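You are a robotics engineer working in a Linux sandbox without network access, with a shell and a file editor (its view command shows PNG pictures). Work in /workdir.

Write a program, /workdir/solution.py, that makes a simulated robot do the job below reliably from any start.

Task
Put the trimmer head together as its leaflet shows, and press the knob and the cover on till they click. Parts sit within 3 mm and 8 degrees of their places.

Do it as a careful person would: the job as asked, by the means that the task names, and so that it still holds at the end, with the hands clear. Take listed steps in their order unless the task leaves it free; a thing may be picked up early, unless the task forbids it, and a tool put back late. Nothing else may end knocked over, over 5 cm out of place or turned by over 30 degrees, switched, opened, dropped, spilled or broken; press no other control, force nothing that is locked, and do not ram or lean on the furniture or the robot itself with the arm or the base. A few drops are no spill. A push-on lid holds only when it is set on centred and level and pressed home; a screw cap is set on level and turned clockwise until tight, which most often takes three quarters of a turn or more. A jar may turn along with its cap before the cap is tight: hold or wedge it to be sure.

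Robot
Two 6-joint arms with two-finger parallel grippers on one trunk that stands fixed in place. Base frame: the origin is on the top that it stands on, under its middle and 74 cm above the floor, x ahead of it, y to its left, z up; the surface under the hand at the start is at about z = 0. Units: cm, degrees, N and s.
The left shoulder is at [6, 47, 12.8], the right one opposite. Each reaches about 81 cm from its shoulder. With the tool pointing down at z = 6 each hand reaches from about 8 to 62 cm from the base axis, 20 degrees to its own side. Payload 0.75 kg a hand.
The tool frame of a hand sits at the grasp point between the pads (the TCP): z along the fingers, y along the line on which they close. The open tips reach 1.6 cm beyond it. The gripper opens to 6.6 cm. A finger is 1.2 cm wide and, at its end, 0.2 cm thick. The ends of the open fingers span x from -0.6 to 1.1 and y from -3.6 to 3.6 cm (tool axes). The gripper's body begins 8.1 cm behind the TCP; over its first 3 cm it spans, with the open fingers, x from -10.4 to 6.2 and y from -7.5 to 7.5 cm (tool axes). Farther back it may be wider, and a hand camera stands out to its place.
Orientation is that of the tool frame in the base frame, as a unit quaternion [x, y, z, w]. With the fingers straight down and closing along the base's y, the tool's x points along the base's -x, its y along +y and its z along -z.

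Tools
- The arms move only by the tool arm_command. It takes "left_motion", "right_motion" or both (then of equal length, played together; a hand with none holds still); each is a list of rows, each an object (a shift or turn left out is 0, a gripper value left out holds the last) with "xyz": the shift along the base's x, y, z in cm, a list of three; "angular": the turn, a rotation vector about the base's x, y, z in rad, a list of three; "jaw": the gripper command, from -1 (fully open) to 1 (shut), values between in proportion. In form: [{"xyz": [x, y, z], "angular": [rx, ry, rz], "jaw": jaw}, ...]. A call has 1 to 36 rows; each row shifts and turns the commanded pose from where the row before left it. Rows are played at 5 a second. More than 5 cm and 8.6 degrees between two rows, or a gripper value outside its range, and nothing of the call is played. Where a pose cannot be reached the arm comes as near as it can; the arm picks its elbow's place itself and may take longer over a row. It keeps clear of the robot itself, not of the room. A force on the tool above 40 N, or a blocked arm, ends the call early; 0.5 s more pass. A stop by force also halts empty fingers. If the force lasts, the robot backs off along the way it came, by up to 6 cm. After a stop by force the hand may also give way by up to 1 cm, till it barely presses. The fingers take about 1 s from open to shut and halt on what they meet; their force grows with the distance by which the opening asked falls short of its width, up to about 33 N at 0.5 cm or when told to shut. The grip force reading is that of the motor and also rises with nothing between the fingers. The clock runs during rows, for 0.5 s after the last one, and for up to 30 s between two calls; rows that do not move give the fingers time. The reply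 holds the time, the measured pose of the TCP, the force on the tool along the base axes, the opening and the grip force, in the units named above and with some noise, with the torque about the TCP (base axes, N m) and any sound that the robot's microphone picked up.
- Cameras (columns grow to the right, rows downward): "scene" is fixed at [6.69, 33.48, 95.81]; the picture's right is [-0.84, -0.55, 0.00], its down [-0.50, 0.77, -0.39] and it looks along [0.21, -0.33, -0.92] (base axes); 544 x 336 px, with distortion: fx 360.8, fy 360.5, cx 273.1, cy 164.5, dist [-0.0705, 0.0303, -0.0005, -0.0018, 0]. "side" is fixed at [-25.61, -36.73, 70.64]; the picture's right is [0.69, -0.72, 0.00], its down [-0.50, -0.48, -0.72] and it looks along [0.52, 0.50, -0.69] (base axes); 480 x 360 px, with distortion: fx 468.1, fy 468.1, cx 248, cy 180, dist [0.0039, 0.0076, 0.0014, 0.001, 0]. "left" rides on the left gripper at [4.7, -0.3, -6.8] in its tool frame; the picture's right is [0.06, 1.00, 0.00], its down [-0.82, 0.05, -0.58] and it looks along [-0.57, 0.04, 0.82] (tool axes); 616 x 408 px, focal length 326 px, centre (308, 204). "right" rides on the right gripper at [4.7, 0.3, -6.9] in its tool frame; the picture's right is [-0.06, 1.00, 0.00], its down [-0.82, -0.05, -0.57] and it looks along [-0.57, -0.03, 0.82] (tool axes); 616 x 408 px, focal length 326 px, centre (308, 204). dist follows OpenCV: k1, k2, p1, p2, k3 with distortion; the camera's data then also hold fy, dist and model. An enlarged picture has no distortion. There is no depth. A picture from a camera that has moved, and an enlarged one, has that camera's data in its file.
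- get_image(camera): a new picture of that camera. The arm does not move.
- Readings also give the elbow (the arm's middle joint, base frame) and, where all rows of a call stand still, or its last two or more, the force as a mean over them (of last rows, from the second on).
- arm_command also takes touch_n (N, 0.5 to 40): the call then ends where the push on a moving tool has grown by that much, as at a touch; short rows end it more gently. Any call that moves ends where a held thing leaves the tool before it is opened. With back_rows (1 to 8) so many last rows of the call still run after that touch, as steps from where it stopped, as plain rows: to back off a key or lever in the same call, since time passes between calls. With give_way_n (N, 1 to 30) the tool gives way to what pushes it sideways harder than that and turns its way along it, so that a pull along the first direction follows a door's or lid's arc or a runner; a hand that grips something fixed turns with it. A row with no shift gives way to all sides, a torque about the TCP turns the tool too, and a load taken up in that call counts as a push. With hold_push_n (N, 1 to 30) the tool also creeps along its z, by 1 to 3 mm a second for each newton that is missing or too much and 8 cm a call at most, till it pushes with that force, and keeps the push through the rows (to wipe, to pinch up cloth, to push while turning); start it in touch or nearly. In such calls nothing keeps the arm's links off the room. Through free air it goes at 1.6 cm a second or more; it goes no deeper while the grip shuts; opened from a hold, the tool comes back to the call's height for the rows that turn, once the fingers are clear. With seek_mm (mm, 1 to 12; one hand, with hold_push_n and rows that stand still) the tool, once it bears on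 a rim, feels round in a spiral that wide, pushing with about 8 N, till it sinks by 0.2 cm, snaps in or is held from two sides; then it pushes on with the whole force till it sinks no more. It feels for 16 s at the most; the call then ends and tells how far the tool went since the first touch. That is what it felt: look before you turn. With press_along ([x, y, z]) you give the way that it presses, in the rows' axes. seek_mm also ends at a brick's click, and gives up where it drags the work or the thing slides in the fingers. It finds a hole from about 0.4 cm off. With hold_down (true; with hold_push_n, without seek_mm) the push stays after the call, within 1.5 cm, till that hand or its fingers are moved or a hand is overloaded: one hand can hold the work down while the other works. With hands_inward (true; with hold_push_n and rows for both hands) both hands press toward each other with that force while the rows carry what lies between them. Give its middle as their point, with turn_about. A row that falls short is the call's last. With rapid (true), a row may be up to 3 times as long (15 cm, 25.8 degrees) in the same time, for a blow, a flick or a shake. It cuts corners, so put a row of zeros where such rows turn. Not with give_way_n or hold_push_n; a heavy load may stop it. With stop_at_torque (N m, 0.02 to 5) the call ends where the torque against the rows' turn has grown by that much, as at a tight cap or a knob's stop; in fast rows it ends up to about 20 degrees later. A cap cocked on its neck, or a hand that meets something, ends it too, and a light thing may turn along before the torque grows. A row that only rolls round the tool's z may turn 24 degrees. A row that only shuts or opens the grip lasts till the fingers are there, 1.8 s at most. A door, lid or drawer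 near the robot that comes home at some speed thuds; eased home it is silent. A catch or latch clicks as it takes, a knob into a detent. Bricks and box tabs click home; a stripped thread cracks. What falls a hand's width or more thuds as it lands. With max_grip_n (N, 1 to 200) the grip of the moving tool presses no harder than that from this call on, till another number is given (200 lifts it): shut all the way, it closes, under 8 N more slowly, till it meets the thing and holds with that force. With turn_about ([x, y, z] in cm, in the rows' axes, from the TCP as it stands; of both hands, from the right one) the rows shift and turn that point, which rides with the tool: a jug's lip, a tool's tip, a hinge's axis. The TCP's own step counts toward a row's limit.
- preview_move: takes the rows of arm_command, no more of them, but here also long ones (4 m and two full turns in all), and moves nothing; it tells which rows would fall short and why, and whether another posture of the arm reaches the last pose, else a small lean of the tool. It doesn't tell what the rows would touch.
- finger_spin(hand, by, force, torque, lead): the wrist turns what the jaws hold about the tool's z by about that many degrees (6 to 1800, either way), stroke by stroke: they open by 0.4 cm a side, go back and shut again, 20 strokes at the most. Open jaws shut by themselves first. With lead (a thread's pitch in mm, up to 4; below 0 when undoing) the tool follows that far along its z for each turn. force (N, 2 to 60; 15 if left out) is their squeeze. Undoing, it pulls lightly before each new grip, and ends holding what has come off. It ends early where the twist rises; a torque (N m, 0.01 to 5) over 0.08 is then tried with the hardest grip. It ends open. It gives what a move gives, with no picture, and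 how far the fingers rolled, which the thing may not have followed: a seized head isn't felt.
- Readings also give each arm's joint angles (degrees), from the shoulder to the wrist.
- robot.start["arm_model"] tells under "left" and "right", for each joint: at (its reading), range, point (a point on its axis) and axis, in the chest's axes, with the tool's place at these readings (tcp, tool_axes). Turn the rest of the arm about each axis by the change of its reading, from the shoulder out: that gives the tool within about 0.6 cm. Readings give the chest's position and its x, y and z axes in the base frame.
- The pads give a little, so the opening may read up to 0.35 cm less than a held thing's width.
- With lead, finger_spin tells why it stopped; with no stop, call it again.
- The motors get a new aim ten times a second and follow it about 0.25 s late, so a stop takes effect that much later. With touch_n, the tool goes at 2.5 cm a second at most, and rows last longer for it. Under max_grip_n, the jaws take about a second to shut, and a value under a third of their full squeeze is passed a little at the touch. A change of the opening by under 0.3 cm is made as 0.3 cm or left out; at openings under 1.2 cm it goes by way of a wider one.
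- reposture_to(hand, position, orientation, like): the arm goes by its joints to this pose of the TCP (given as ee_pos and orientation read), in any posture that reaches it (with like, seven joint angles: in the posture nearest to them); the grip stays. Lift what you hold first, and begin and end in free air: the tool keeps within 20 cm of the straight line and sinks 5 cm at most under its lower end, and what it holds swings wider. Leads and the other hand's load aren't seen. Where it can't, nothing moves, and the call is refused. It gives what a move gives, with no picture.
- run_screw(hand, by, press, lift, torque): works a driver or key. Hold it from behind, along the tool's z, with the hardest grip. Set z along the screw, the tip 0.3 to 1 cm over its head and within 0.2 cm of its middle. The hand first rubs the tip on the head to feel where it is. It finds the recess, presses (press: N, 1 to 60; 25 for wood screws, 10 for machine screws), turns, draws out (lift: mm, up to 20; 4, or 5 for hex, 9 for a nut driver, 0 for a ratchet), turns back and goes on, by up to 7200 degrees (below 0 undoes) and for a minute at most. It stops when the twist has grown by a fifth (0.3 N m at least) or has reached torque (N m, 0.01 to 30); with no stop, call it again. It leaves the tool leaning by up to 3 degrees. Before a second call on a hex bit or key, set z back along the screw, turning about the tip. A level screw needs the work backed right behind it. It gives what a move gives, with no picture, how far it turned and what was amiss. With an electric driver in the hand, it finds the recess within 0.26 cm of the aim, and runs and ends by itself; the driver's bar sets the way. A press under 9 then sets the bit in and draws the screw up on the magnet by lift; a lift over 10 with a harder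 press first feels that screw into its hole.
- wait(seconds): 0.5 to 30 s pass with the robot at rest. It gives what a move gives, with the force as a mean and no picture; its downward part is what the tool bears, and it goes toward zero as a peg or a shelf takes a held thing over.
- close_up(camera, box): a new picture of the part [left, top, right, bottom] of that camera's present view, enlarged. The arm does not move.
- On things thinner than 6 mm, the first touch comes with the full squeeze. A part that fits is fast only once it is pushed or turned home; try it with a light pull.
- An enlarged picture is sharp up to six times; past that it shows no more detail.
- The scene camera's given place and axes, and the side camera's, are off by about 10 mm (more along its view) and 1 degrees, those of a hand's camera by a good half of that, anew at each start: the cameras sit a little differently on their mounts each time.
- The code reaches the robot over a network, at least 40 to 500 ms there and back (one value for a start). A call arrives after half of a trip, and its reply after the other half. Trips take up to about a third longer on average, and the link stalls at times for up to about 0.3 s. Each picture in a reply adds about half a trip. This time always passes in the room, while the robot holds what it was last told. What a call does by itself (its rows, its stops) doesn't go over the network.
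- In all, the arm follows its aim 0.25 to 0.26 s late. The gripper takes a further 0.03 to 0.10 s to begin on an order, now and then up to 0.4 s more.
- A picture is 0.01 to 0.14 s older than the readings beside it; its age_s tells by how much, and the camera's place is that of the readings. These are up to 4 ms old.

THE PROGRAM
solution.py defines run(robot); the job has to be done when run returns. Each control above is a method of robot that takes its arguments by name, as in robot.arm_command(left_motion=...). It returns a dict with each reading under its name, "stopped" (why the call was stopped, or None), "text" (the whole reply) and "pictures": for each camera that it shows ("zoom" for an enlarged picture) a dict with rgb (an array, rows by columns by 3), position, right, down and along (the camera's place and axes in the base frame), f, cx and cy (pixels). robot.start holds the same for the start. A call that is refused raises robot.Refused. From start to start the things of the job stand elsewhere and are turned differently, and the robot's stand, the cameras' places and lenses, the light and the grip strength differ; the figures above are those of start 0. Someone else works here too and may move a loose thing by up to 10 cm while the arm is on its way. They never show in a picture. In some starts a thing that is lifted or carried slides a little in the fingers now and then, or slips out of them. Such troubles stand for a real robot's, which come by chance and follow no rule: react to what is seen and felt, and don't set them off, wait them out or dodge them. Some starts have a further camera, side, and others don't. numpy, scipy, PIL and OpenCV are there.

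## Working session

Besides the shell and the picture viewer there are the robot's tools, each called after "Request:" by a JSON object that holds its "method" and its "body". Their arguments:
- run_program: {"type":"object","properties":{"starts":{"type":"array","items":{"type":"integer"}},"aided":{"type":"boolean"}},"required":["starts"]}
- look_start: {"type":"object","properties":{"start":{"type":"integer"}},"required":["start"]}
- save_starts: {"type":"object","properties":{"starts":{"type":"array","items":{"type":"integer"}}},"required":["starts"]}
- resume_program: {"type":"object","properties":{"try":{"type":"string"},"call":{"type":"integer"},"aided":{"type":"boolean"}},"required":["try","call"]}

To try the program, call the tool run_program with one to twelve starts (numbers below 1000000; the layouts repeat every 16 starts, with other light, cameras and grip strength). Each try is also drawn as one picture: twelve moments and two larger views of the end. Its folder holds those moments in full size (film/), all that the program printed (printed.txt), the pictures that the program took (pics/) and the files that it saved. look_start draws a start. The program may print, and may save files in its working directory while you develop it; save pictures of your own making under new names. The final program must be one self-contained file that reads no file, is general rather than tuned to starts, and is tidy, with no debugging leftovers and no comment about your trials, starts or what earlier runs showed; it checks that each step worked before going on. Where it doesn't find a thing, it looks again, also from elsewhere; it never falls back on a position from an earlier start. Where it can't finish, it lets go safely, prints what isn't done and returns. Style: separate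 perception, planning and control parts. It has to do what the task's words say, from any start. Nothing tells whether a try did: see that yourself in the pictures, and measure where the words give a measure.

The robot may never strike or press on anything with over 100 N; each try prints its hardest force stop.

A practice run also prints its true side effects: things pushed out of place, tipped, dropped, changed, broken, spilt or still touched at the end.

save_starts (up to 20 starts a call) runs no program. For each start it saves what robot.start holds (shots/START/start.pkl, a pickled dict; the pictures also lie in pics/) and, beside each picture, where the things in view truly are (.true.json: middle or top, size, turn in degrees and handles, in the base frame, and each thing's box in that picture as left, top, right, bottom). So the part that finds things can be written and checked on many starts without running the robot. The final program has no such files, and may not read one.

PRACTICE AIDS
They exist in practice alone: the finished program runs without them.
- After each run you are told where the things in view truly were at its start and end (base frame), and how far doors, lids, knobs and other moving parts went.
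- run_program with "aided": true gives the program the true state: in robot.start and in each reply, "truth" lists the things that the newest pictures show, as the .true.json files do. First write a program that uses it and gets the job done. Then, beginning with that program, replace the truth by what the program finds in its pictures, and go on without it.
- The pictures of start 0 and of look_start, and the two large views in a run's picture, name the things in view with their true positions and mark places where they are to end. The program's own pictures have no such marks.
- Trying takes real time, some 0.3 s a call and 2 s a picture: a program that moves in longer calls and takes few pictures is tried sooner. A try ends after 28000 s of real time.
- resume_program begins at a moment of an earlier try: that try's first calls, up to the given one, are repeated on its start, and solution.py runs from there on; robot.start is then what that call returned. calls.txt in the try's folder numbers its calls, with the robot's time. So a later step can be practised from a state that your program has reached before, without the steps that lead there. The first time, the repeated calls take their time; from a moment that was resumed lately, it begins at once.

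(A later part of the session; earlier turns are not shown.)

```bash
cd /workdir && cat src/c_parts.py src/d_fit.py
```

```text
def housing_shape():
    """The x axis runs through the eyelet slots; the notches for the cover lie on the y axis."""
    shape, rim, floor = Shape(), 3.8, 0.4
    for mirror in [(1, 1), (1, -1), (-1, 1), (-1, -1)]:
        walls, slots, notches = [], [], []
        for radius, flat, corner, foot in [(5.2, 5.05, 1.24, 0), (4.8, 4.65, 1.19, floor)]:
            notch = np.arccos(1.06 / radius)
            arc = polar(radius, np.linspace(np.arctan2(corner, flat), notch, 14))
            walls.append(np.vstack([(flat, 0.74), arc]) * mirror)
            slots.append(np.array([(flat, 0), (flat, 0.74)]) * mirror)
            notches.append(polar(radius, np.linspace(np.pi / 2, notch, 4)) * mirror)
            for outline, top in [(walls[-1], rim), (slots[-1], 2.0), (notches[-1], 2.9)]:
                shape.strip(lifted(outline, top), lifted(outline, foot))
                shape.line(lifted(outline, foot))
        for (outer, inner), top in [(walls, rim), (slots, 2.0), (notches, 2.9)]:
            shape.line(lifted(np.vstack([outer, inner[::-1]]), top), closed=top == rim)
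            shape.strip(lifted(outer, top), lifted(inner, top))
            if top < rim:
                cheek = lifted([outer[-1], inner[-1]], top), lifted([outer[-1], inner[-1]], rim)
                shape.strip(*cheek)
                for edge in zip(*cheek):
                    shape.line(edge)
    shape.turned([(0, floor), (4.85, floor)], [])
    shape.flanks.append((5.2, 0, 5.2, 2.9))
    post = polar(0.855, np.arange(6) * 60 * DEG)
    shape.prism(lifted(post, floor), lifted(post, 1.38), lines=False)
    shape.line(lifted(post, 1.38), closed=True)
    shape.turned([(0.74, 1.38), (0.6, 1.56), (0, 1.56)], [1])
    return shape


def eyelet_shape():
    """Two flanges with a web between them; the line's hole runs along x."""
    def section(x, half, corner):
        centres = [(half - corner, 1.8 - corner), (corner - half, 1.8 - corner), (corner - half, corner),
                   (half - corner, corner)]
        outline = np.vstack([polar(corner, (k + np.linspace(0, 1, 4)) * np.pi / 2) + c for k, c in enumerate(centres)])
        return np.roll(lifted(outline, x), 1, axis=1)

    shape = Shape()
    shape.prism(section(-0.24, 0.705, 0.05), section(0.24, 0.705, 0.05), corners=[])
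    for side in (1, -1):
        shape.prism(section(0.24 * side, 1.0, 0.18), section(0.487 * side, 1.0, 0.18), corners=[])
        hole = polar(0.315, np.arange(24) * 15 * DEG) + (0, 0.9)
        shape.line(np.roll(lifted(hole, 0.488 * side), 1, axis=1), closed=True)
        shape.line([(-0.24, 0.69 * side, 1.785), (0.24, 0.69 * side, 1.785)])
    return shape


def turned_shape(profile, rings, flanks):
    shape = Shape()
    shape.turned(profile, rings, flanks)
    return shape


def cover_shape():
    """The y axis runs through the two tabs and the pads that mark them."""
    shape = turned_shape([(2.305, 1.1), (4.9, 1.1), (4.9, 0.8), (5.2, 0.8), (5.2, 1.28), (2.7, 1.28), (2.7, 2.58),
                          (2.305, 2.58), (2.305, 1.1)], [0, 3, 4, 5, 6, 7], [3, 5])
    arc = np.linspace(-0.193, 0.193, 5) + np.pi / 2
    for side in (1, -1):
        shape.line(lifted(np.array([(0.67, 5.1), (0.67, 4.27), (-0.67, 4.27), (-0.67, 5.1)]) * side, 1.32))
        tab = np.vstack([polar(5.2, arc), polar(4.84, arc[::-1])]) * side
        shape.prism(lifted(tab, 0), lifted(tab, 0.8), lines=False)
        shape.line(lifted(tab, 0), closed=True)
        for k in (0, 4, 5, 9):
            shape.line([[*tab[k], 0], [*tab[k], 0.8]])
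    return shape


def spring_shape():
    shape, turns = Shape(), np.arange(73) / 12
    heights = np.interp(turns, [0, 0.917, 5.083, 6], [0.122, 0.305, 2.295, 2.478])
    shape.wire(lifted(polar(0.896, turns * 2 * np.pi), heights), 0.101)
    return shape


def hub_shape():
    return turned_shape([(0, 0), (1.3, 0), (1.3, 2.18), (1.14, 2.18), (1.054, 2.11), (1.054, 1.41), (0, 1.41)],
                        [1, 2, 3, 4, 5], [1])


def spool_shape():
    return turned_shape([(0, 3), (1.364, 3), (1.364, 0.16), (1.51, 0), (4.15, 0), (4.15, 0.32), (3.8, 0.32), (3.8, 2.3),
                         (4.15, 2.3), (4.15, 2.61), (1.7, 2.61), (1.7, 4.17), (1.55, 4.32), (0, 4.32)],
                        [2, 3, 4, 5, 8, 9, 10, 11, 12], [4, 8, 10])


def knob_shape():
    return turned_shape([(0, 1.7), (1.75, 1.7), (1.75, 0), (2.6, 0), (2.6, 0.19), (2.2, 0.19), (2.2, 2.3), (2.046, 2.62),
                         (1.2, 2.76), (0, 2.8)], [3, 4, 5, 7], [3, 5, 6])


def finger_shape(opening):
    """Both fingers, in the tool's frame."""
    shape = Shape()
    for side in (1, -1):
        def point(x, up, out=0.0):
            return x, side * (0.506 * opening - 0.027 + 0.099 * up + out), 1.6 - up

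        def section(up, half, thick):
            return np.array([point(half, up), point(-half, up), point(-half, up, thick), point(half, up, thick)])

        tip, knuckle = section(0, 0.507, 0.163), section(4, 1.62, 1.6)
        shape.prism(tip, knuckle, lines=False)
        shape.line(tip, closed=True)
        for k in (0, 1, 3):
            shape.line([tip[k], knuckle[k]])
        shape.line([point(0.63, 3.98, -0.002), point(0, 1.78, -0.002), point(-1.11, 5.78, -0.002)])
        sections = [knuckle, section(4.9, 1.9, 2.05), section(5.5, 2.8, 2.3), section(7.5, 2.9, 2.2)]
        for a, b in zip(sections, sections[1:]):
            shape.prism(a, b, lines=False)
    slant = pose((0.36, 0, 1.6), rot([0, 4.4 * DEG, 0])) @ pose((0, 0, -1.6))
    shape.faces, shape.creases = apply(slant, shape.faces), apply(slant, shape.creases)
    return shape


def hand_hull(opening):
    """Points all over the hand's outside, in the tool's frame."""
    sections = [(0, 0.51, 0.16), (0.7, 0.7, 0.41), (1.4, 0.9, 0.67), (2.2, 1.12, 0.95), (3, 1.35, 1.24), (4, 1.62, 1.6),
                (5.5, 2.8, 2.3), (7.5, 2.9, 2.2)]
    points = [(0.36 - 0.077 * up + along * half, side * (opening / 2 + 0.1 * up + out), 1.6 - up)
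              for up, half, thick in sections for along in (-1, 0, 1) for side in (1, -1) for out in (0, thick)]
    for xs, ys, zs in [((-3.5, 0, 3.5), (-7.7, -4, 0, 4, 7.7), (-7.8, -12)), ((-10.6, -7), (-2.7, 2.7), (-9, -14)),
                       ((4, 6.4), (-1.4, 1.4), (-6, -9)), ((-4.5, 4.5), (-4.5, 4.5), (-17, -23))]:
        points += itertools.product(xs, ys, zs)
    return np.array(points)


TIP = np.array([0.33, 0, 1.6])
WIDEST = 6.6


class Grasp:
    """A way to hold a part: its pose in the tool's frame, and its width between the pads."""

    def __init__(self, tips, width, yaw=0.0, lean=0.0, play=1.0):
        turn = rot(UP * yaw) @ rot([0, lean, 0]) @ np.diag([-1.0, 1, -1])
        self.hold = inv(pose(np.add(tips, 0.4 * abs(np.sin(lean)) * UP) - turn @ TIP, turn))
        self.width, self.opening = width, min(width + 2 * play, WIDEST)


def grasps(tips, width, yaws=(0,), most=50, play=1.0):
    """Grasps that lean by up to so many degrees about the line on which the fingers close."""
    return [Grasp(tips, width, yaw * DEG, lean * DEG, play) for yaw in yaws for lean in range(-most, most + 1, 10)]


def spins(count):
    return [upright(0, 0, 0, 2 * np.pi * k / count) for k in range(count)]


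class Kind:
    """A kind of part.

    bulk: rings (inner radius, outer radius, foot, top) that enclose it
    alike: the poses in which it is the same as in its own
    period: the turn about its axis after which it looks the same; None for any
    seats: its poses in the housing's frame
    entry: how far above its seat it first meets the other parts
    """

    def __init__(self, name, shape, colour, bulk, alike, holds, period=None, seats=(), entry=0.0, flips=False):
        self.name, self.shape, self.colour, self.bulk = name, shape, colour, np.array(bulk, float)
        self.grasps, self.period, self.seats, self.entry = holds, period, seats, entry
        self.radius, self.height = self.bulk[:, 1].max(), self.bulk[:, 3].max()
        self.middle = UP * self.height / 2
        flip = pose(UP * self.height, rot([np.pi, 0, 0]))
        self.alike = alike + [flip @ other for other in alike] * flips
        self.hull = np.vstack([lifted(polar(radius, np.arange(16) * np.pi / 8), z)
                               for _, radius, foot, top in bulk for z in (foot, top)] + [np.zeros(3)])

    def resting(self, at, turn=np.eye(3)):
        """Its pose on the bench, turned like this and with its middle over a point."""
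        lowest = (self.shape.faces @ turn[2]).min()
        return pose(np.r_[at[:2] - (turn @ self.middle)[:2], -lowest], turn)

    def standing(self, at):
        """Guesses at its pose when upright; large parts need but one, since their round edges fit in any turn."""
        yaws = np.arange(12) * self.period / 12 if self.period and self.radius < 3 else [0.0]
        return [upright(at[0], at[1], 0, yaw) for yaw in yaws]

    def toppled(self, at):
        """Guesses at its pose when it has fallen over."""
        side = rot([0, np.pi / 2, 0])
        if self is EYELET:
            turns = [(side, 12, np.pi), (rot([np.pi / 2, 0, 0]), 12, np.pi)]
        elif self is SPRING:
            turns = [(side @ spin[:3, :3], 12, np.pi) for spin in spins(3)]
        else:
            turns = [(side @ side, 1, 0)] + [(side, 24, 2 * np.pi)] * (self.radius < 3)
        return [self.resting(at, rot(UP * span * k / count) @ turn) for turn, count, span in turns for k in range(count)]


HOUSING = Kind("housing", housing_shape(), "black", [(4.65, 5.2, 0, 3.8), (0, 5.2, 0, 0.4), (0, 0.86, 0, 1.56)], spins(2),
               sum((grasps([*polar(5.0, at * DEG), 2.1], 0.4, [at + 90, at - 90], 30, 0.7) for at in (30, 58, 122, 150)), []),
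               np.pi)
EYELET = Kind("eyelet", eyelet_shape(), "metal", [(0, 1.0, 0, 1.8)], spins(2),
              grasps(0.6 * UP, 0.975, [90]) + grasps(0.6 * UP, 2.0), np.pi,
              [upright(4.85, 0, 2.0), upright(-4.85, 0, 2.0)], 1.8, flips=True)
HUB = Kind("hub", hub_shape(), "metal", [(0, 1.3, 0, 2.2)], spins(24), grasps(0.8 * UP, 2.6, play=0.8),
           None, [upright(0, 0, 0.4)], 1.16)
SPRING = Kind("spring", spring_shape(), "metal", [(0, 1.0, 0, 2.6)], spins(24), grasps(1.2 * UP, 2.0, play=0.8),
              2 * np.pi, [upright(0, 0, 1.81)], 0.77, flips=True)
SPOOL = Kind("spool", spool_shape(), "white", [(0, 4.15, 0, 2.6), (0, 1.7, 0, 4.3)], spins(24), grasps(2.95 * UP, 3.4, most=40),
             None, [upright(0, 0, 0.95)], 3.46)
KNOB = Kind("knob", knob_shape(), "orange", [(0, 2.6, 0, 0.2), (0, 2.2, 0, 2.8)], spins(24), grasps(0.9 * UP, 4.4),
            None, [upright(0, 0, 3.56)], 1.75)
COVER = Kind("cover", cover_shape(), "blue", [(0, 5.2, 0, 1.3), (0, 2.7, 0, 2.6)], spins(2),
             grasps(1.6 * UP, 5.4, range(0, 180, 30), 40), np.pi, [upright(0, 0, 3.0)], 2.3)
LEAFLET_HALF_WIDTH, LEAFLET_HEIGHT, LEAFLET_SLOPE = 21.0, 26.5, 0.506
STEPS = [(kind, seat) for kind in (EYELET, HUB, SPRING, SPOOL, KNOB, COVER) for seat in kind.seats]


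class Picture:
    """A camera picture with its projection and its gradients."""

    PAD = 160

    def __init__(self, data):
        self.rgb = data["rgb"]
        self.focal = np.array([data["f"], data.get("fy", data["f"])], float)
        self.centre = np.array([data["cx"], data["cy"]], float) - 0.5
        self.dist = np.asarray(data["dist"], float) if "dist" in data else None
        self.size = np.array(self.rgb.shape[1::-1])
        self.told = pose(data["position"], squared_up(np.column_stack([data["right"], data["down"], data["along"]])))
        self._tone, self._bins, self._maps = None, None, {}

    def project(self, points):
        """Pixels of points given in the camera's frame."""
        points = np.asarray(points, float)
        flat = points[..., :2] / np.maximum(points[..., 2:], 0.1)
        if self.dist is not None:
            r2 = np.minimum((flat ** 2).sum(-1, keepdims=True), 1.5)
            flat = flat * (1 + self.dist[0] * r2 + self.dist[1] * r2 ** 2)
        return flat * self.focal + self.centre

    def rays(self, pixels):
        flat = (np.asarray(pixels, float) - self.centre) / self.focal
        if self.dist is not None:
            bent = flat
            for _ in range(6):
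                r2 = (flat ** 2).sum(-1, keepdims=True)
                flat = bent / (1 + self.dist[0] * r2 + self.dist[1] * r2 ** 2)
        return np.concatenate([flat, np.ones_like(flat[..., :1])], -1)

    def inside(self, pixels, margin=0):
        return ((pixels >= margin) & (pixels <= self.size - 1 - margin)).all(-1)

    @property
    def tone(self):
        """Brightness and two colour differences, on a scale that favours the dark."""
        if self._tone is None:
            root = np.sqrt(self.rgb.astype(np.float32) + 6) * 16
            mix = np.float32([[0.3, 0.5, 0.2], [0.5, 0, -0.5], [-0.25, 0.5, -0.25]])
            self._tone = cv2.GaussianBlur(cv2.transform(root, mix), (0, 0), 0.8)
        return self._tone

    def colours(self, pixels, image=None):
        pixels = np.asarray(pixels, np.float32)
        shape = pixels.shape[:-1]
        pixels = pixels.reshape(len(pixels), -1, 2)
        image = self.tone if image is None else image
        out = cv2.remap(image, pixels, None, cv2.INTER_LINEAR, borderMode=cv2.BORDER_REPLICATE)
        return out.reshape(*shape, -1)

    @property
    def bins(self):
        """The strength of sharp edges in each of eight directions."""
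        if self._bins is None:
            smooth = cv2.GaussianBlur(self.tone, (0, 0), 0.9)
            sharp = smooth - cv2.GaussianBlur(self.tone, (0, 0), 4.0)
            gx, gy = (cv2.Sobel(sharp, cv2.CV_32F, *d, scale=0.125) for d in ((1, 0), (0, 1)))
            xx, yy, xy = (gx * gx).sum(2), (gy * gy).sum(2), (gx * gy).sum(2)
            strength = np.hypot(xx - yy, 2 * xy)
            strength /= strength + max(0.5, 8 * float(np.median(strength)))
            angle = np.arctan2(2 * xy, xx - yy) / 2
            self._bins = [strength * np.cos(angle - k * np.pi / 8) ** 8 for k in range(8)]
        return self._bins

    def edge_maps(self, blur):
        """The edges of each direction, widened by `blur` pixels and padded."""
        if blur not in self._maps:
            disc = cv2.getStructuringElement(cv2.MORPH_ELLIPSE, (2 * blur + 1,) * 2)
            self._maps[blur] = [np.pad(cv2.GaussianBlur(cv2.dilate(b, disc), (0, 0), 0.5 + blur / 2), self.PAD)
                                for b in self.bins]
        return self._maps[blur]


def hidden(points, faces, slack=0.06):
    """Which points lie behind a face; all are given in the camera's frame."""
    faces = faces[(faces[:, :, 2] > 0.5).all(1)]
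    if not len(faces) or not len(points):
        return np.zeros(len(points), bool)
    sides = np.cross(faces, np.roll(faces, -1, 1))
    volume = np.einsum("ij,ij->i", sides[:, 0], faces[:, 2])
    keep = np.abs(volume) > 1e-7
    sides = (sides[keep] / volume[keep, None, None]).astype(np.float32)
    a, b, c = (points.astype(np.float32) @ sides[:, k].T for k in range(3))
    nearer = a + b + c > (1 + slack / points[:, 2:]).astype(np.float32)
    return ((a >= 0) & (b >= 0) & (c >= 0) & nearer).any(1)


class Outline:
    """Points on the edges of a shape that a picture should show, with the shape at `place`."""

    def __init__(self, picture, shape, place, screens=None, spacing=5.0):
        segments = shape.segments(inv(place)[:3, 3])
        ends = apply(place, segments)
        pixels = picture.project(ends)
        length = np.linalg.norm(pixels[:, 1] - pixels[:, 0], axis=1)
        length = np.minimum(length, 3000) * (ends[:, :, 2] > 1).all(1)
        run = np.r_[0, np.cumsum(length)]
        at = np.arange(spacing / 2, run[-1], spacing)
        index = np.searchsorted(run, at, "right") - 1
        share = ((at - run[index]) / length[index])[:, None]
        points = segments[index, 0] * (1 - share) + segments[index, 1] * share
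        along = unit(pixels[index, 1] - pixels[index, 0])
        normals = along[:, ::-1] * (1, -1)
        seen = apply(place, points)
        keep = np.flatnonzero(picture.inside(picture.project(seen), 3))
        keep = keep[~hidden(seen[keep], apply(place, shape.faces))]
        if screens is not None and len(screens):
            step = np.column_stack([normals[keep], np.zeros(len(keep))])
            step *= 4 * seen[keep, 2:] / picture.focal[0]
            both = hidden(np.vstack([seen[keep] + step, seen[keep] - step]), screens, 0.1)
            keep = keep[~both.reshape(2, -1).any(0)]
        self.picture, self.index, self.share = picture, index[keep], share[keep]
        self.points, self.normals = points[keep], normals[keep]
        self.pixels = picture.project(seen[keep])

    def __len__(self):
        return len(self.points)

    def search(self, reach):
        """Finds the edges of the picture that cross each normal within `reach` pixels."""
        steps = np.arange(-int(reach) - 4, int(reach) + 5)
        line = self.pixels[:, None] + steps[:, None] * self.normals[:, None]
        along = (self.normals[:, ::-1] * (1, -1))[:, None]
        profile = sum(self.picture.colours(line + k * along) for k in (-3, -1.5, 0, 1.5, 3)) / 5
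        slope = np.linalg.norm(profile[:, 2:] - profile[:, :-2], axis=2) / 2
        before, here, after = slope[:, 2:-4], slope[:, 3:-3], slope[:, 4:-2]
        peak = (here > before) & (here >= after)
        bend = np.minimum(before - 2 * here + after, -1e-6)
        self.offsets = steps[4:-4] + np.clip((before - after) / (2 * bend), -0.5, 0.5)
        sharp = np.maximum(here - np.minimum(slope[:, :-6], slope[:, 6:]), 0) ** 2
        self.strengths = peak * sharp / (sharp + 2.0) * (1 + np.log1p(here / 4))

    def misses(self, place, sigma):
        """Each point's way to its edge in pixels, and how much to trust that."""
        moved = self.picture.project(apply(place, self.points)) - self.pixels
        gaps = self.offsets - (moved * self.normals).sum(1, keepdims=True)
        weights = self.strengths * np.exp(-0.5 * (gaps / sigma) ** 2)
        total = weights.sum(1)
        return (weights * gaps).sum(1) / (total + 1e-9), total / (total + 0.35)

    def jacobian(self, place):
        """The points' motion along their normals for a twist in the shape's frame."""
        seen = apply(place, self.points)
        pull = self.normals * self.picture.focal / seen[:, 2:]
        pull = np.column_stack([pull, -(pull * seen[:, :2]).sum(1) / seen[:, 2]]) @ place[:3, :3]
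        return np.column_stack([pull, np.cross(self.points, pull)])

    def best_shift(self, reach, blur):
        """The shift in the picture at which the most edges match, and their share."""
        reach = int(min(reach, Picture.PAD))
        maps = self.picture.edge_maps(blur)
        which = np.round(np.arctan2(self.normals[:, 1], self.normals[:, 0]) * 8 / np.pi)
        total = np.zeros((2 * reach + 1,) * 2, np.float32)
        for (u, v), k in zip(np.round(self.pixels).astype(int) + Picture.PAD - reach, which.astype(int) % 8):
            total += maps[k][v:v + 2 * reach + 1, u:u + 2 * reach + 1]
        v, u = np.unravel_index(total.argmax(), total.shape)
        return np.array([u, v]) - reach, total[v, u] / max(len(self), 1)


def slid(picture, place, shift, pivot):
    """The pose that shows the same view of a shape, `shift` pixels farther in the picture."""
    a = unit(apply(place, pivot))
    b = unit(picture.rays(picture.project(apply(place, pivot)) + shift))
    return pose(turn=rot(np.cross(a, b))) @ place


class Fit:
    """A shape's pose in a camera's frame, with the share of its edges that the pictures bear out."""

    def __init__(self, place, share, count, information):
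        self.place, self.share, self.count, self.information = place, share, count, information
        self.found = None


def fit_edges(picture, shape, place, prior, stiffness, screens=None):
    """Moves a shape onto the edges of a picture, while a spring of this stiffness draws it to `prior`."""
    information = stiffness
    for sigma in (5, 3, 2, 1.2):
        outline = Outline(picture, shape, place, screens)
        if len(outline) < 8:
            return Fit(place, 0.0, 0, stiffness)
        outline.search(3 * sigma + 2)
        for _ in range(8):
            miss, trust = outline.misses(place, sigma)
            jacobian = outline.jacobian(place)
            weighted = jacobian.T * (trust / (2.0 + sigma ** 2))
            information = stiffness + weighted @ jacobian
            pull = stiffness @ untwist(inv(place) @ prior) + weighted @ miss
            place = place @ twist(1.3 * np.linalg.solve(information, pull))
    return Fit(place, float(outline.misses(place, 1.2)[1].mean()), len(outline), information)


def search(picture, shape, guesses, reach, screens=None, blur=3):
    """Slides each guessed pose to where it matches best within `reach` pixels: (score, pose, guess), the best first."""
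    found = []
    for guess in guesses:
        outline = Outline(picture, shape, guess, screens, spacing=7)
        if len(outline) >= 8:
            shift, score = outline.best_shift(reach, blur)
            found.append((score, slid(picture, guess, shift, outline.points.mean(0)), guess))
    return sorted(found, key=lambda entry: -entry[0])


def spun(picture, shape, place, period, screens):
    """The pose, turned about its own axis to where its edges match best."""
    def match(turned):
        return Outline(picture, shape, turned, screens, spacing=4).best_shift(0, 2)[1]

    return max((place @ upright(0, 0, 0, yaw) for yaw in np.arange(0, period, 2.5 * DEG)), key=match)
```

```bash
cd /workdir && cat src/e_chain.py src/f_survey.py src/g_sight.py
```

```text
class Chain:
    """One arm's six joints, as the robot describes them."""

    USED = [0, 1, 3, 4, 5, 6]

    def __init__(self, start, side):
        model = start["arm_model"][side]
        chest = pose(start["chest position"], np.transpose(start["chest axes"]))
        self.points = apply(chest, np.array(model["point"])[self.USED])
        self.axes = unit(np.array(model["axis"])[self.USED] @ chest[:3, :3].T)
        self.tool = chest @ pose(model["tcp"], squared_up(np.transpose(model["tool_axes"])))
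        self.limits = np.radians(model["range"])[self.USED]
        self.tool, self.points, self.axes = self.forward(-np.radians(model["at"])[self.USED])
        self.shoulder, self.wrist = self.points[1], apply(inv(self.tool), self.points[4])

    def forward(self, angles):
        """The tool's pose, and a point and the direction of each joint's axis."""
        link, points, axes = np.eye(4), np.zeros((6, 3)), np.zeros((6, 3))
        for k, (point, axis) in enumerate(zip(self.points, self.axes)):
            points[k], axes[k] = apply(link, point), link[:3, :3] @ axis
            turn = rot(axis * angles[k])
            link = link @ pose(point - turn @ point, turn)
        return link @ self.tool, points, axes

    def at(self, angles):
        return self.forward(angles)[0]

    def jacobian(self, angles, point=(0, 0, 0)):
        """Shift of a point of the tool, and the tool's turn, for each joint."""
        tool, points, axes = self.forward(angles)
        return np.vstack([np.cross(axes, apply(tool, point) - points).T, axes.T])

    def solve(self, target):
        """The joint angles for a pose, with the elbow up, or None beyond the arm's length."""
        def turn_between(a, b, axis):
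            return np.arctan2(np.cross(a, b) @ axis, a @ b - (a @ axis) * (b @ axis))

        goal = apply(target, self.wrist) - self.shoulder
        upper, lower = self.points[2] - self.shoulder, self.points[4] - self.points[2]
        bend = (goal @ goal - upper @ upper - lower @ lower) / (2 * norm(upper) * norm(lower))
        if abs(bend) >= 1:
            return None
        waist = turn_between(np.cross(self.axes[1], UP), goal, self.axes[0])
        elbow = np.arccos(bend) - turn_between(upper, lower, self.axes[2])
        link = rot(self.axes[0] * waist)
        stretch = upper + rot(self.axes[2] * elbow) @ lower
        shoulder = turn_between(stretch, goal @ link, self.axes[1])
        link = link @ rot(self.axes[1] * (shoulder + elbow))
        rest = link.T @ target[:3, :3] @ self.tool[:3, :3].T
        roll, across, spin = self.axes[3:]
        pitch = np.arccos(np.clip(spin @ rest @ spin, -1, 1))
        forearm = turn_between(rot(across * pitch) @ spin, rest @ spin, roll)
        rest = (rot(roll * forearm) @ rot(across * pitch)).T @ rest
        angles = np.array([waist, shoulder, elbow, forearm, pitch, turn_between(across, rest @ across, spin)])
        return angles + np.linalg.lstsq(self.jacobian(angles), gap(self.at(angles), target), rcond=1e-3)[0]

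    def agree(self, angles, tool):
        """The joint angles that agree best with rounded angles and a rounded pose of the tool."""
        weights = 1 / np.r_[[0.012] * 3, [0.06 * DEG] * 3, [0.05 * DEG] * 6]
        system = np.vstack([self.jacobian(angles), np.eye(6)]) * weights[:, None]
        miss = np.r_[gap(self.at(angles), tool), np.zeros(6)] * weights
        return angles + np.linalg.lstsq(system, miss, rcond=None)[0]

    def read(self, reply, side):
        turn = Rotation.from_quat(reply[side + "_orientation"]).as_matrix()
        return self.agree(np.radians(reply[side + "_joint angles"])[self.USED], pose(reply[side + "_ee_pos"], turn))


class Stay:
    """A part for as long as it rests in one place."""

    def __init__(self, place, flat=True):
        self.place, self.flat = place, flat

    def prior(self):
        """The pose that it is expected in, and how closely."""
        level = upright(*self.place[:2, 3], 0, yaw_of(self.place))
        return level, np.array([3, 3, 0.01, 0.001, 0.001, 1] if self.flat else [3, 3, 1, 0.2, 0.2, 1])


class Calibration:
    """How one arm and its camera differ from what the readings tell."""

    SPREAD = np.r_[np.radians([1.5, 0.7, 0.7, 3, 3, 3]), [0.25] * 3, [0.4 * DEG] * 3, [0.5] * 3, [0.5 * DEG] * 3]

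    def __init__(self, chain, mount):
        self.chain, self.given_mount = chain, mount
        self.set(np.zeros(18))

    def set(self, values):
        self.values, self.zeros = values, values[:6]
        foot = pose(self.chain.shoulder)
        self.stand = foot @ twist(values[6:12]) @ inv(foot)
        self.mount = self.given_mount @ twist(values[12:])

    def tool(self, angles):
        return self.stand @ self.chain.at(angles + self.zeros)

    def angles(self, tool):
        """The readings at which the tool truly has a pose, or None."""
        angles = self.chain.solve(inv(self.stand) @ tool)
        return None if angles is None else angles - self.zeros

    def eye(self, angles):
        """The camera's pose, and its twist in the base frame for each calibration value."""
        tool, points, axes = self.chain.forward(angles + self.zeros)
        eye = self.stand @ tool @ self.mount
        joints = adjoint(self.stand) @ np.vstack([np.cross(points, axes).T, axes.T])
        return eye, np.hstack([joints, adjoint(pose(self.chain.shoulder)), adjoint(eye)])


class Survey:
    """Adjusts the arms' calibrations and the parts' poses to all that the hand cameras have seen."""

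    FLOOR = np.diag(np.r_[[0.03] * 3, [0.003] * 3] ** 2)

    def __init__(self, calibrations):
        self.calibrations, self.sightings = calibrations, []

    def add(self, calibration, angles, fit, stay=None):
        """Takes in a sighting of a resting part or, with no stay, of the hand's own fingers."""
        weight = np.linalg.inv(np.linalg.inv(fit.information) + self.FLOOR * (1 if stay else 3))
        self.sightings.append((calibration, angles, fit.place, weight, stay))
        self.adjust()

    def adjust(self, rounds=3):
        stays = list(dict.fromkeys(s[4] for s in self.sightings if s[4]))
        first = 18 * len(self.calibrations)
        slots = {c: np.arange(18) + 18 * k for k, c in enumerate(self.calibrations)}
        slots.update({s: np.arange(6) + first + 6 * k for k, s in enumerate(stays)})
        for _ in range(rounds):
            priors = [(-c.values, c.SPREAD) for c in self.calibrations]
            priors += [(untwist(inv(s.place) @ s.prior()[0]), s.prior()[1]) for s in stays]
            misses, spreads = map(np.concatenate, zip(*priors))
            stiffness, pull = np.diag(spreads ** -2.0), misses * spreads ** -2.0
            for calibration, angles, seen, weight, stay in self.sightings:
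                if stay:
                    eye, motion = calibration.eye(angles)
                    miss = untwist(inv(stay.place) @ eye @ seen)
                    jacobian = np.hstack([-adjoint(inv(stay.place)) @ motion, np.eye(6)])
                    index = np.r_[slots[calibration], slots[stay]]
                else:
                    miss = untwist(calibration.mount @ seen)
                    jacobian, index = -adjoint(calibration.mount), slots[calibration][12:]
                weighted = jacobian.T @ weight / (1 + miss @ weight @ miss / 40)
                stiffness[np.ix_(index, index)] += weighted @ jacobian
                pull[index] += weighted @ miss
            step = np.linalg.solve(stiffness, pull)
            for calibration in self.calibrations:
                calibration.set(calibration.values + step[slots[calibration]])
            for stay in stays:
                stay.place = stay.place @ twist(step[slots[stay]])


RESTING = (2, 2, 0.04, 0.004, 0.004, 0.2)
PROPPED = (2, 2, 0.6, 0.15, 0.15, 0.2)
UNKNOWN = (3, 3, 3, 0.1, 0.1, 0.1)
HELD = (0.4, 0.04, 0.4, 0.03, 0.2, 0.05)
SURE = 0.6


class Sight:
    """What a hand's camera shows while the arm rests."""

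    def __init__(self, arm):
        self.robot, self.side, self.calibration = arm.robot, arm.side, arm.calibration
        self.wide = Picture(self.robot.get_image(camera=self.side)["pictures"][self.side])
        self.angles = arm.chain.agree(arm.angles, self.wide.told @ inv(self.calibration.given_mount))
        self.fingers = finger_shape(arm.opening)

    @property
    def tool(self):
        return self.calibration.tool(self.angles)

    @property
    def eye(self):
        return self.tool @ self.calibration.mount

    def screens(self, others=()):
        """The faces that may hide things: the fingers, and other parts given as (kind, pose)."""
        faces = [apply(inv(self.calibration.mount), self.fingers.faces)]
        return np.vstack(faces + [apply(inv(self.eye) @ place, kind.shape.faces) for kind, place in others])

    def shows(self, points):
        seen = apply(inv(self.eye), points)
        return self.wide.inside(self.wide.project(seen), 4) & (seen[:, 2] > 1) & ~hidden(seen, self.screens())

    def close_up(self, point, radius):
        """An enlarged picture of a ball, or the wide one if that shows it as well."""
        centre = apply(inv(self.eye), point)
        half = radius * self.wide.focal[0] * norm(centre) / max(centre[2], 1) ** 2
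        share = max(2 * half / self.wide.size[1], 1 / 6)
        if share > 0.85:
            return self.wide
        size = self.wide.size * share
        corner = np.clip(self.wide.project(centre) - size / 2, 0, self.wide.size - size)
        box = [int(round(value)) for value in (*corner, *(corner + size))]
        return Picture(self.robot.close_up(camera=self.side, box=box)["pictures"]["zoom"])

    def fit_fingers(self):
        told = inv(self.calibration.given_mount)
        shifts = itertools.product((-0.8, 0, 0.8), (-0.5, 0, 0.5), (-0.9, -0.3, 0.3, 0.9))
        found = search(self.wide, self.fingers, [told @ pose(shift) for shift in shifts], 14)
        stiffness = np.diag([1.0] * 3 + [2500] * 3)
        return max((fit_edges(self.wide, self.fingers, place, told, stiffness) for _, place, _ in found[:6]),
                   key=lambda fit: fit.share)

    def find(self, kind, guesses, doubt, spread, others=(), shape=None, picture=None, any_turn=False):
        """Looks for a part within `doubt` cm of guessed poses, and gives the best fit with its pose in the base frame.

        `spread` tells how far it may be from a guess, along and about the base's axes, or the tool's if it is held.
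        """
        shape, middle = shape or kind.shape, apply(guesses[0], kind.middle)
        picture = picture or self.close_up(middle, np.hypot(kind.radius, kind.height / 2) + doubt)
        eye, screens = self.eye, self.screens(others)
        axes = (self.tool if spread is HELD else np.eye(4))[:3, :3].T @ eye[:3, :3]

        def fitted(place, prior):
            turn = np.kron(np.eye(2), axes @ prior[:3, :3])
            stiffness = turn.T @ np.diag(np.power(spread, -2.0)) @ turn
            stiffness[5, 5] += 0 if kind.period else 1e6
            return fit_edges(picture, shape, place, prior, stiffness, screens)

        guesses = [inv(eye) @ guess for guess in guesses]
        reach = doubt * picture.focal[0] / norm(middle - eye[:3, 3]) + 4
        fits = [fitted(place, guess) for _, place, guess in search(picture, shape, guesses, reach, screens)[:3]]
        fit = max(fits, key=lambda fit: fit.share, default=Fit(guesses[0], 0.0, 0, np.eye(6)))
        if any_turn and kind.period and kind.radius > 3 and fit.share > 0.3:
            place = spun(picture, shape, fit.place, kind.period, screens)
            fit = fitted(place, place)
        fit.found = eye @ fit.place
        return fit


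class Chart:
    """The colours of a picture, set against that of the bench's wood."""

    CELL, CORNER, SIZE = 0.25, np.array([-8.0, -62.0]), (320, 496)
    PATCHES = {"black": (1.9, 4.5, 6.0, 0.5), "white": (2.4, 3.5, 5.0, 0.5), "blue": (1.3, 4.5, 7.0, 0.45),
               "orange": (1.5, 2.0, 4.0, 0.5), "metal": (1.2, 0.9, 1.8, 0.17)}

    def __init__(self, picture, eye):
        self.picture, self.eye = picture, eye
        red, light, blue = cv2.split(np.log(cv2.GaussianBlur(picture.rgb.astype(np.float32), (0, 0), 0.6) + 8))
        red, cool = red - light, blue - red
        wood = (cool < -0.4) & (light > 4.2)
        if wood.any():
            red, light, cool = (layer - np.median(layer[wood]) for layer in (red, light, cool))
        grey = np.clip((cool - 0.12) / 0.3, 0, 1)
        masks = {"black": grey * (light < -0.55) * (cool < 0.85), "white": grey * (light > 0.05) * (cool < 0.85),
                 "blue": cool > 0.85, "orange": red > 0.25, "metal": grey}
        self.masks = {colour: mask.astype(np.float32) for colour, mask in masks.items()}

    def sample(self, colour, points, unseen=0.0):
        seen = apply(inv(self.eye), points)
        pixels = self.picture.project(seen)
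        shown = self.picture.inside(pixels) & (seen[..., 2] > 0.6 * np.linalg.norm(seen, axis=-1))
        return np.where(shown, self.picture.colours(pixels, self.masks[colour])[..., 0], unseen)

    def patches(self, colour):
        """The middles of patches that have a part's colour and about its size, the clearest first."""
        height, radius, limit, least = self.PATCHES[colour]
        cells = np.moveaxis(np.indices(self.SIZE), 0, -1) * self.CELL + self.CORNER
        points = np.dstack([cells, np.full(self.SIZE, height)])
        plan = self.sample(colour, points).astype(np.float32)
        plan = cv2.morphologyEx(plan, cv2.MORPH_TOPHAT, np.ones((2 * int(limit / self.CELL) + 1,) * 2, np.uint8))
        disc = cv2.getStructuringElement(cv2.MORPH_ELLIPSE, (2 * int(radius / self.CELL) + 1,) * 2)
        plan = cv2.GaussianBlur(cv2.filter2D(plan, -1, disc / disc.sum()), (0, 0), 1.5)
        peaks = (plan > least) & (plan == cv2.dilate(plan, np.ones((2 * len(disc) + 1,) * 2, np.uint8)))
        return list(points[peaks][np.argsort(-plan[peaks])])


def find_leaflet(charts):
    """The pose of the leaflet's foot, with x to its back: where a white sheet stands out best. None if none does."""
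    half, top = LEAFLET_HALF_WIDTH, LEAFLET_HEIGHT
    across, up = np.linspace(1 - half, half - 1, 14), np.linspace(1, top - 1, 9)

    def rim(out):
        flat = [(y, z) for y in across for z in (-out, top + out)] + [(y, z) for y in (-half - out, half + out) for z in up]
        return np.array([(LEAFLET_SLOPE * z if z > 0 else z, y, max(z, 0)) for y, z in flat])

    def scores(places, depths):
        cos, sin = np.cos(places[:, 2:]), np.sin(places[:, 2:])
        total = 0.0
        for depth, sign in itertools.product(depths, (-1, 1)):
            x, y, z = rim(sign * depth).T
            points = np.dstack([places[:, :1] + cos * x - sin * y, places[:, 1:2] + sin * x + cos * y, z + 0 * cos])
            for chart in charts:
                white = chart.sample("white", points, np.nan)
                total = total + np.nansum(white - 0.5 if sign < 0 else -white, axis=1)
        return total / (len(depths) * len(rim(0)))

    places = np.array(list(itertools.product(range(30, 72, 3), range(-45, 46, 3), np.arange(-48, 49, 8) * DEG)))
    for step, depths in ((1.0, (2.5, 5)), (0.3, (0.6, 1.5)), (0, (0.3, 0.8))):
        values = scores(places, depths)
        best = places[values.argmax()]
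        places = best + step * np.array(list(itertools.product(range(-4, 5), repeat=3))) * (1, 1, 2 * DEG)
    return upright(best[0], best[1], 0, best[2]) if values.max() > 0.04 else None
```

```bash
cd /workdir && cat src/h_bench.py src/i_arm.py
```

```text
# ----------------------------------------------------------------------------
# Planning
# ----------------------------------------------------------------------------

class Part:
    """A part that lies loose at `rest`, sits in the housing at `seat`, or, with neither, is held or yet to be found."""

    def __init__(self, kind, housing=None):
        self.kind, self.housing = kind, housing
        self.rest = self.seat = None

    @property
    def place(self):
        if self.seat is None:
            return self.rest
        return None if self.housing.rest is None else self.housing.rest @ self.seat


class Bench:
    """What is known of the things on the bench."""

    POST = np.array([(0, 6, 0, 10), (0, 3.5, 0, 80)], float)
    ARM_BASE = np.array([(0, 10.3, 0, 2.5), (0, 6.5, 0, 18)], float)
    BUMP = np.array([(0, 0.7, 0, 1.5)], float)

    def __init__(self, shoulders):
        self.housing = Part(HOUSING)
        self.parts = [self.housing] + [Part(kind, self.housing) for kind, _ in STEPS]
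        self.fixtures = [(np.eye(4), self.POST)] + [(upright(*at[:2]), self.ARM_BASE) for at in shoulders]
        self.leaflet, self.bumps = None, np.zeros((0, 2))

    @property
    def seated(self):
        return [part for part in self.parts if part.seat is not None]

    def loose(self, kind):
        return [part for part in self.parts if part.kind is kind and part.seat is None]

    def steps_left(self):
        return [(kind, seat) for kind, seat in STEPS
                if not any(part.kind is kind and norm(part.seat[:2, 3] - seat[:2, 3]) < 2 for part in self.seated)]

    def shape_of(self, part):
        """A part's shape, the housing's together with all that sits in it."""
        if part is not self.housing:
            return part.kind.shape
        shape = Shape()
        for kind, place in [(HOUSING, np.eye(4))] + [(other.kind, other.seat) for other in self.seated]:
            shape.add(kind.shape, place)
        return shape

    def others(self, part):
        """The parts in known places, less this one and what sits in it."""
        return [other for other in self.parts if other.place is not None and other is not part
                and not (part is self.housing and other.seat is not None)]

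    def gaps(self, points, skip=None):
        """How far each point is from the top, the leaflet and each other thing: a row for each thing."""
        rows = [points[:, 2]]
        if self.leaflet is not None:
            x, y, z = apply(inv(self.leaflet), points).T
            rows.append(np.max([(LEAFLET_SLOPE * z - x) / np.hypot(1, LEAFLET_SLOPE), np.abs(y) - LEAFLET_HALF_WIDTH,
                                z - LEAFLET_HEIGHT, x - 20], axis=0) - 0.7)
        for place, bulk in self.fixtures + [(part.place, part.kind.bulk) for part in self.others(skip)]:
            x, y, z = apply(inv(place), points).T[:, :, None]
            inner, outer, foot, top = bulk.T
            across = np.maximum(np.where(inner > 0, inner - np.hypot(x, y), -np.inf), np.hypot(x, y) - outer)
            along = np.maximum(foot - z, z - top)
            outside = np.hypot(np.maximum(across, 0), np.maximum(along, 0))
            rows.append((outside + np.minimum(np.maximum(across, along), 0)).min(1))
        return np.array(rows)


def hand_down(yaw, lean=(0, 0)):
    """The tool's axes with the fingers down, turned by yaw, and then leant about the base's x and y."""
    return rot([*lean, 0]) @ rot(UP * yaw) @ np.diag([-1.0, 1, -1])


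def ranked(options):
    """Options of the form (cost, ...), the cheapest first and without the impossible ones."""
    return sorted((option for option in options if np.isfinite(option[0])), key=lambda option: option[0])


class Planner:
    """Chooses arms, grasps, viewpoints and ways that the arms can reach and that keep clear of things."""

    RELAY = 7.0

    def __init__(self, bench, arms):
        self.bench, self.arms = bench, arms

    def cost(self, arm, tool, hull, skip=None, rise=0.0, room=0.1):
        """How awkward a pose is, from which the tool must be able to rise by `rise`."""
        angles = arm.angles_for(tool) if lean_of(tool) < 62 * DEG else None
        above = arm.angles_for(raised(tool, rise)) if rise and angles is not None else angles
        if above is None:
            return np.inf
        gaps = self.bench.gaps(apply(tool, hull), skip).min(1)
        if gaps.min() < room:
            return np.inf
        stretch = max(0.0, 45 * DEG - above[2]) / (12 * DEG)
        return ((lean_of(tool) / 0.22) ** 2 + (angles[5] / 1.8) ** 2 + stretch ** 2
                + 1.5 * (np.maximum(room + 1.8 - gaps[1:], 0) ** 2).sum())

    def outlooks(self, arm, point, distance, slant=25 * DEG, room=2.5, sways=(0,)):
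        """Poses in which the hand's camera sees a point from a distance, `slant` off the tool's axis."""
        out = point[:2] - arm.chain.shoulder[:2]
        bearing = np.arctan2(out[1], out[0])
        ray = np.array([-np.sin(slant), 0, np.cos(slant)])
        hull, options = hand_hull(WIDEST), []
        for yaw, reach, sway in itertools.product(np.arange(-150, 151, 30), (-20, 0, 15, 30, 45), sways):
            turn = hand_down(bearing + yaw * DEG, polar(reach * DEG, bearing - np.pi / 2) + polar(sway * DEG, bearing))
            tool = pose(point - turn @ (arm.calibration.mount[:3, 3] + distance * ray), turn)
            oblique = np.arccos(-(turn @ ray)[2])
            options.append((self.cost(arm, tool, hull, room=room) + (oblique / 0.4) ** 2, tool))
        return ranked(options)

    def outlook(self, point, distances, arms=None, **how):
        """The best arm and pose for a look at a point, from the first distance that allows one."""
        for distance in distances:
            for _, arm, tool in ranked((cost, arm, tool) for arm in arms or self.arms
                                       for cost, tool in self.outlooks(arm, point, distance, **how)[:1]):
                return arm, tool
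        return None, None

    def picks(self, part):
        """Each arm's best pose for each grasp of a loose part."""
        options, rise = [], part.kind.height / 2 + 2
        for arm, grasp in itertools.product(self.arms, part.kind.grasps):
            hull = hand_hull(grasp.opening)
            tools = [part.rest @ alike @ inv(grasp.hold) for alike in part.kind.alike]
            options += ranked((self.cost(arm, tool, hull, part, rise), arm, grasp, tool) for tool in tools)[:2]
        return ranked(options)

    def seating(self, arm, kind, hold, width, seat):
        """The cost of fitting a part that is held like this, and its best pose in the housing's frame."""
        hull, options = hand_hull(width), []
        for alike in kind.alike:
            tool = self.bench.housing.rest @ seat @ alike @ inv(hold)
            if lean_of(tool) < 17 * DEG:
                options.append((self.cost(arm, tool, hull, rise=kind.entry + 1.5, room=0.05), seat @ alike))
        return (ranked(options) or [(np.inf, None)])[0]

    def fitters(self, kind, seat):
        """The arms that can fit a part well, and the most that fitting it may cost before a relay is better."""
        level = [grasp for grasp in kind.grasps if lean_of(grasp.hold) < 11 * DEG]
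        costs = [min(self.seating(arm, kind, grasp.hold, grasp.width, seat)[0] for grasp in level) for arm in self.arms]
        most = min(costs) + self.RELAY
        return [arm for arm, cost in zip(self.arms, costs) if cost < most - 1], most

    def stagings(self, part, fitters):
        """Free places on the bench that one of these arms reaches with ease, the best first."""
        x, y = (axis.ravel() for axis in np.meshgrid(np.arange(12, 50, 1.5), np.arange(-36, 36.1, 1.5)))
        spots = lifted(np.column_stack([x, y]), 1.0)
        free = self.bench.gaps(spots, part)[1:].min(0)
        if len(self.bench.bumps):
            free = np.minimum(free, np.linalg.norm(spots[:, None, :2] - self.bench.bumps, axis=2).min(1) + 1)
        free -= part.kind.radius
        extent = 5.0 if part.kind is HOUSING else 0.0
        strain = np.min([self.strain(arm, spots, extent) for arm in fitters], axis=0)
        costs = strain + np.maximum(4.5 - free, 0) ** 2 + np.linalg.norm(spots - self.bench.housing_at, axis=1) / 15
        return [(cost, spot[:2]) for cost, spot in ranked(zip(np.where(free > 1.5, costs, np.inf), spots))]

    @staticmethod
    def strain(arm, spots, extent):
        out = spots[:, :2] - arm.chain.shoulder[:2]
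        reach = np.linalg.norm(out, axis=1)
        swing = np.abs(np.arctan2(out[:, 1], out[:, 0])) + extent / reach
        beyond = np.max([reach + extent - 51, 28 - reach + extent, (swing - 66 * DEG) * reach, 0 * reach], axis=0)
        return np.where(beyond < 6, (beyond / 3) ** 2, np.inf)

    def staging(self, arm, part, hold, opening, fitters):
        """Where a held part can be stood upright for one of these arms to take it on; None if nowhere."""
        hull, options = hand_hull(opening), []
        stands = [spin @ alike for spin in spins(12) for alike in part.kind.alike if alike[0, 0] > 0.999]
        steep = min(lean_of(stand @ inv(hold)) for stand in stands) - 35 * DEG
        reached = [option for option in self.stagings(part, fitters)
                   if norm(option[1] - arm.chain.shoulder[:2]) < 58 + 20 * np.sin(steep + 35 * DEG)]
        for cost, spot in reached[:60:2]:
            for stand in stands:
                place = upright(*spot) @ stand
                if steep > 0:
                    place = self.tipped(part.kind, place, place @ inv(hold), min(steep, 18 * DEG))
                options.append((cost + self.cost(arm, place @ inv(hold), hull, part, 2.5), place))
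        return (ranked(options) or [(np.inf, None)])[0][1]

    @staticmethod
    def tipped(kind, place, tool, angle):
        """A part's pose on the edge of its foot, tipped so that the tool leans less."""
        tipped = pose(place[:3, 3], rot(unit(np.cross(tool[:3, 2], -UP)) * angle) @ place[:3, :3])
        return raised(tipped, -apply(tipped, kind.hull)[:, 2].min())

    def routes(self, part, seat, fitters, most):
        """The picks of a part from which it can go on, to its seat or else by way of a staging place."""
        options = []
        for cost, arm, grasp, tool in self.picks(part):
            onward = np.inf if seat is None else self.seating(arm, part.kind, grasp.hold, grasp.width, seat)[0]
            options.append((cost + min(onward, most), arm, grasp, tool, onward < most))
        for _, arm, grasp, tool, direct in ranked(options):
            if direct or self.staging(arm, part, grasp.hold, grasp.opening, fitters) is not None:
                yield arm, grasp, tool

    def way(self, arm, goal, hull, skip=None):
        """The joint angles at the corners of the lowest way to a pose that keeps its distance from all things."""
        def gaps(angles):
            return self.bench.gaps(apply(arm.calibration.tool(angles), hull), skip).min(1)

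        def above(angles, height):
            tool = arm.calibration.tool(angles)
            rise = height - apply(tool, hull)[:, 2].min()
            inward = unit((arm.chain.shoulder - tool[:3, 3]) * (1, 1, 0))
            higher = (arm.angles_for(pose(UP * rise + inward * back) @ tool) for back in range(20) if rise > 0.3)
            return next((other for other in higher if other is not None), angles)

        start, end = arm.angles, arm.calibration.angles(goal)
        need, options = np.minimum(np.minimum(gaps(start), gaps(end)), 2.0) - 0.2, []
        for height in (0, 3.5, 5, 6.5, 8.5, 11, 15, 20, 28):
            corners = [start, above(start, height), above(end, height), end]
            path = [angles for a, b in zip(corners, corners[1:]) for angles in arm.between(a, b, 1.8)]
            options.append((max((need - gaps(angles)).max() for angles in path), corners))
            if options[-1][0] <= 0:
                break
        corners = ranked(options)[0][1]
        return [b for a, b in zip(corners, corners[1:]) if b is not a]


# ----------------------------------------------------------------------------
# Control
# ----------------------------------------------------------------------------

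class Setback(Exception):
    """Something went otherwise than planned; the job looks again and goes on."""


class Arm:
    """Moves one arm so that its tool truly gets where it should, in spite of the joints' friction."""

    LAG = np.radians([0.27, 0.52, 0.3, 0, 0, 0])
    GRAIN = np.radians([0.2, 0.25, 0.25, 0, 0, 0])
    STIFFNESS = np.array([4300, 26500, 22700, 1040, 3700, 1040])
    LOW, HIGH = np.radians([-74, -60, 26, -80, 20, -160]), np.radians([74, 67, 168, 80, 122, 160])
    FLICK = np.radians([0, 0, 0, 0, 0, 1.5])

    def __init__(self, robot, side):
        self.robot, self.side, self.chain = robot, side, Chain(robot.start, side)
        self.take(robot.start)
        self.bias, self.sounds, self.refused = np.zeros(6), [], []
        self.aim = self.angles + self.sag(self.angles)
        tool = self.chain.at(self.aim)
        if lean_of(tool) < 3 * DEG:
            self.aim = self.chain.solve(pose(tool[:3, 3], hand_down(yaw_of(tool[:3, :3] @ hand_down(0)))))
        told = Picture(robot.start["pictures"][side]).told
        self.calibration = Calibration(self.chain, inv(self.chain.at(self.angles)) @ told)

    def take(self, reply):
        self.reply, self.angles = reply, self.chain.read(reply, self.side)
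        self.opening = reply[self.side + "_gripper_width"]

    @property
    def tool(self):
        return self.calibration.tool(self.angles)

    def sag(self, angles):
        """How far the aim must lie above the joints to bear the arm's weight."""
        reach = 30.6 * np.sin(angles[1] + 0.195) + 30 * np.sin(angles[1] + angles[2])
        return self.bias + np.radians([0, -0.021 * reach, -0.5, 0, 0, 0])

    def angles_for(self, tool):
        """The joint angles for a pose, if it lies well within the arm's range."""
        angles = self.calibration.angles(tool)
        if angles is None or (angles < self.LOW).any() or (angles > self.HIGH).any():
            return None
        return None if any(np.abs(angles - other).max() < 8 * DEG for other in self.refused) else angles

    def between(self, a, b, pace, easing=False):
        """Joint angles from a to b, with the wrist going steadily round the shoulder."""
        chain, zeros = self.chain, self.calibration.zeros
        x, y, z = np.transpose([apply(chain.at(angles + zeros), chain.wrist) - chain.shoulder for angles in (a, b)])
        first, last = np.column_stack([np.hypot(x, y), np.arctan2(y, x), z])
        length = max(norm((last - first) * (1, first[0], 1)), norm(gap(chain.at(a), chain.at(b))[:3]))
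        count = int((1.3 if easing else 1) * max(length / pace, np.abs(b - a).max() / 0.13)) + 1
        shares, path = np.arange(1, count + 1) / count, []
        for share in np.sin(shares * np.pi / 2) if easing else shares:
            blend, (radius, bearing, height) = a + share * (b - a), first + share * (last - first)
            turn = chain.at(blend + zeros)[:3, :3]
            angles = chain.solve(pose(chain.shoulder + np.r_[polar(radius, bearing), height] - turn @ chain.wrist, turn))
            path.append(blend if angles is None else blend + wrap(angles - zeros - blend))
        return path

    def play(self, aims, opening=None, **options):
        """Sends joint aims as rows."""
        rows = []
        for aim in aims:
            step = gap(self.chain.at(self.aim), self.chain.at(aim))
            pieces = int(max(norm(step[:3]) / 4.9, norm(step[3:]) / 0.145)) + 1
            rows += [{"xyz": (step[:3] / pieces).tolist(), "angular": (step[3:] / pieces).tolist()}] * pieces
            self.aim = aim
        if opening is not None:
            rows[0] = dict(rows[0], jaw=float(np.clip(1 - 2 * opening / WIDEST, -1, 1)))
        for first in range(0, len(rows), 36):
            self.take(self.robot.arm_command(**{self.side + "_motion": rows[first:first + 36]}, **options))
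            self.sounds += re.findall(r"heard: (.*)", self.reply["text"])
            short = "out of reach" in self.reply["text"]
            if short:
                self.refused.append(self.aim)
            if short or self.reply["stopped"]:
                self.aim = self.angles + self.sag(self.angles)
                raise Setback(f"the {self.side} arm stopped: {self.reply['stopped'] or 'out of reach'}")

    def follow(self, path, opening=None, free=True):
        """Takes the joints along a path, each led by as much as its friction holds it back.

        In free air, what they then miss goes into the bias.
        """
        steps = np.diff([self.angles, *path], axis=0)
        ways = np.sign(steps) * (np.abs(steps).sum(0) > self.GRAIN)
        aims = [angles + self.sag(angles) + self.LAG * way for angles, way in zip(path, ways)]
        self.play(aims + [aims[-1] + self.FLICK, aims[-1]], opening)
        if free:
            gain = np.r_[0.5 * np.abs(ways[-1, :3]), 0.3, 0.3, 0.3]
            self.bias = np.clip(self.bias + gain * np.clip(path[-1] - self.angles, -DEG, DEG), -1.5 * DEG, 1.5 * DEG)

    def travel(self, corners, pace=3.5, opening=None, free=True):
        legs = zip([self.angles] + corners, corners)
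        self.follow([angles for a, b in legs for angles in self.between(a, b, pace, easing=True)], opening, free)

    def solve(self, target):
        angles = self.calibration.angles(target)
        if angles is None:
            raise Setback(f"a pose is beyond the {self.side} arm")
        return angles

    def go(self, target, pace, opening=None, free=True):
        self.travel([self.solve(target)], pace, opening, free)

    def trimmed(self, target, point):
        """Angles for a pose, with the wrist making up for steps too small for the large joints."""
        goal = self.solve(target)
        stuck = np.where(np.abs(goal - self.angles) > self.GRAIN, 0, self.angles - goal)
        jacobian = self.chain.jacobian(goal, point)[[0, 1, 5]]
        return goal + stuck - np.r_[0, 0, 0, np.linalg.lstsq(jacobian[:, 3:], jacobian @ stuck, rcond=None)[0]]

    def miss(self, target, point=TIP):
        return apply(target, point) - apply(self.tool, point)

    def settle(self, target, point=TIP, within=0.1, height=0.25, tries=8, free=True):
        """Corrects till a point of the tool is where the pose has it."""
        for _ in range(tries):
            miss = self.miss(target, point)
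            if norm(miss[:2]) < within and abs(miss[2]) < height:
                break
            self.follow([self.trimmed(target, point)] * 2, free=free)

    def press(self, target, point, force):
        """Pushes straight down at a point of the tool, by aiming each joint beyond the pose as its spring needs."""
        angles = self.solve(target)
        torques = -force * self.chain.jacobian(angles, point)[2]
        aim = angles + self.sag(angles) + torques / self.STIFFNESS + self.LAG * np.clip(torques / 50, -1, 1)
        self.play([self.aim + share * (aim - self.aim) for share in (0.34, 0.67, 1, 1)])

    def jaws(self, opening, force=200):
        self.play([self.aim] * 6, opening, max_grip_n=force)
```

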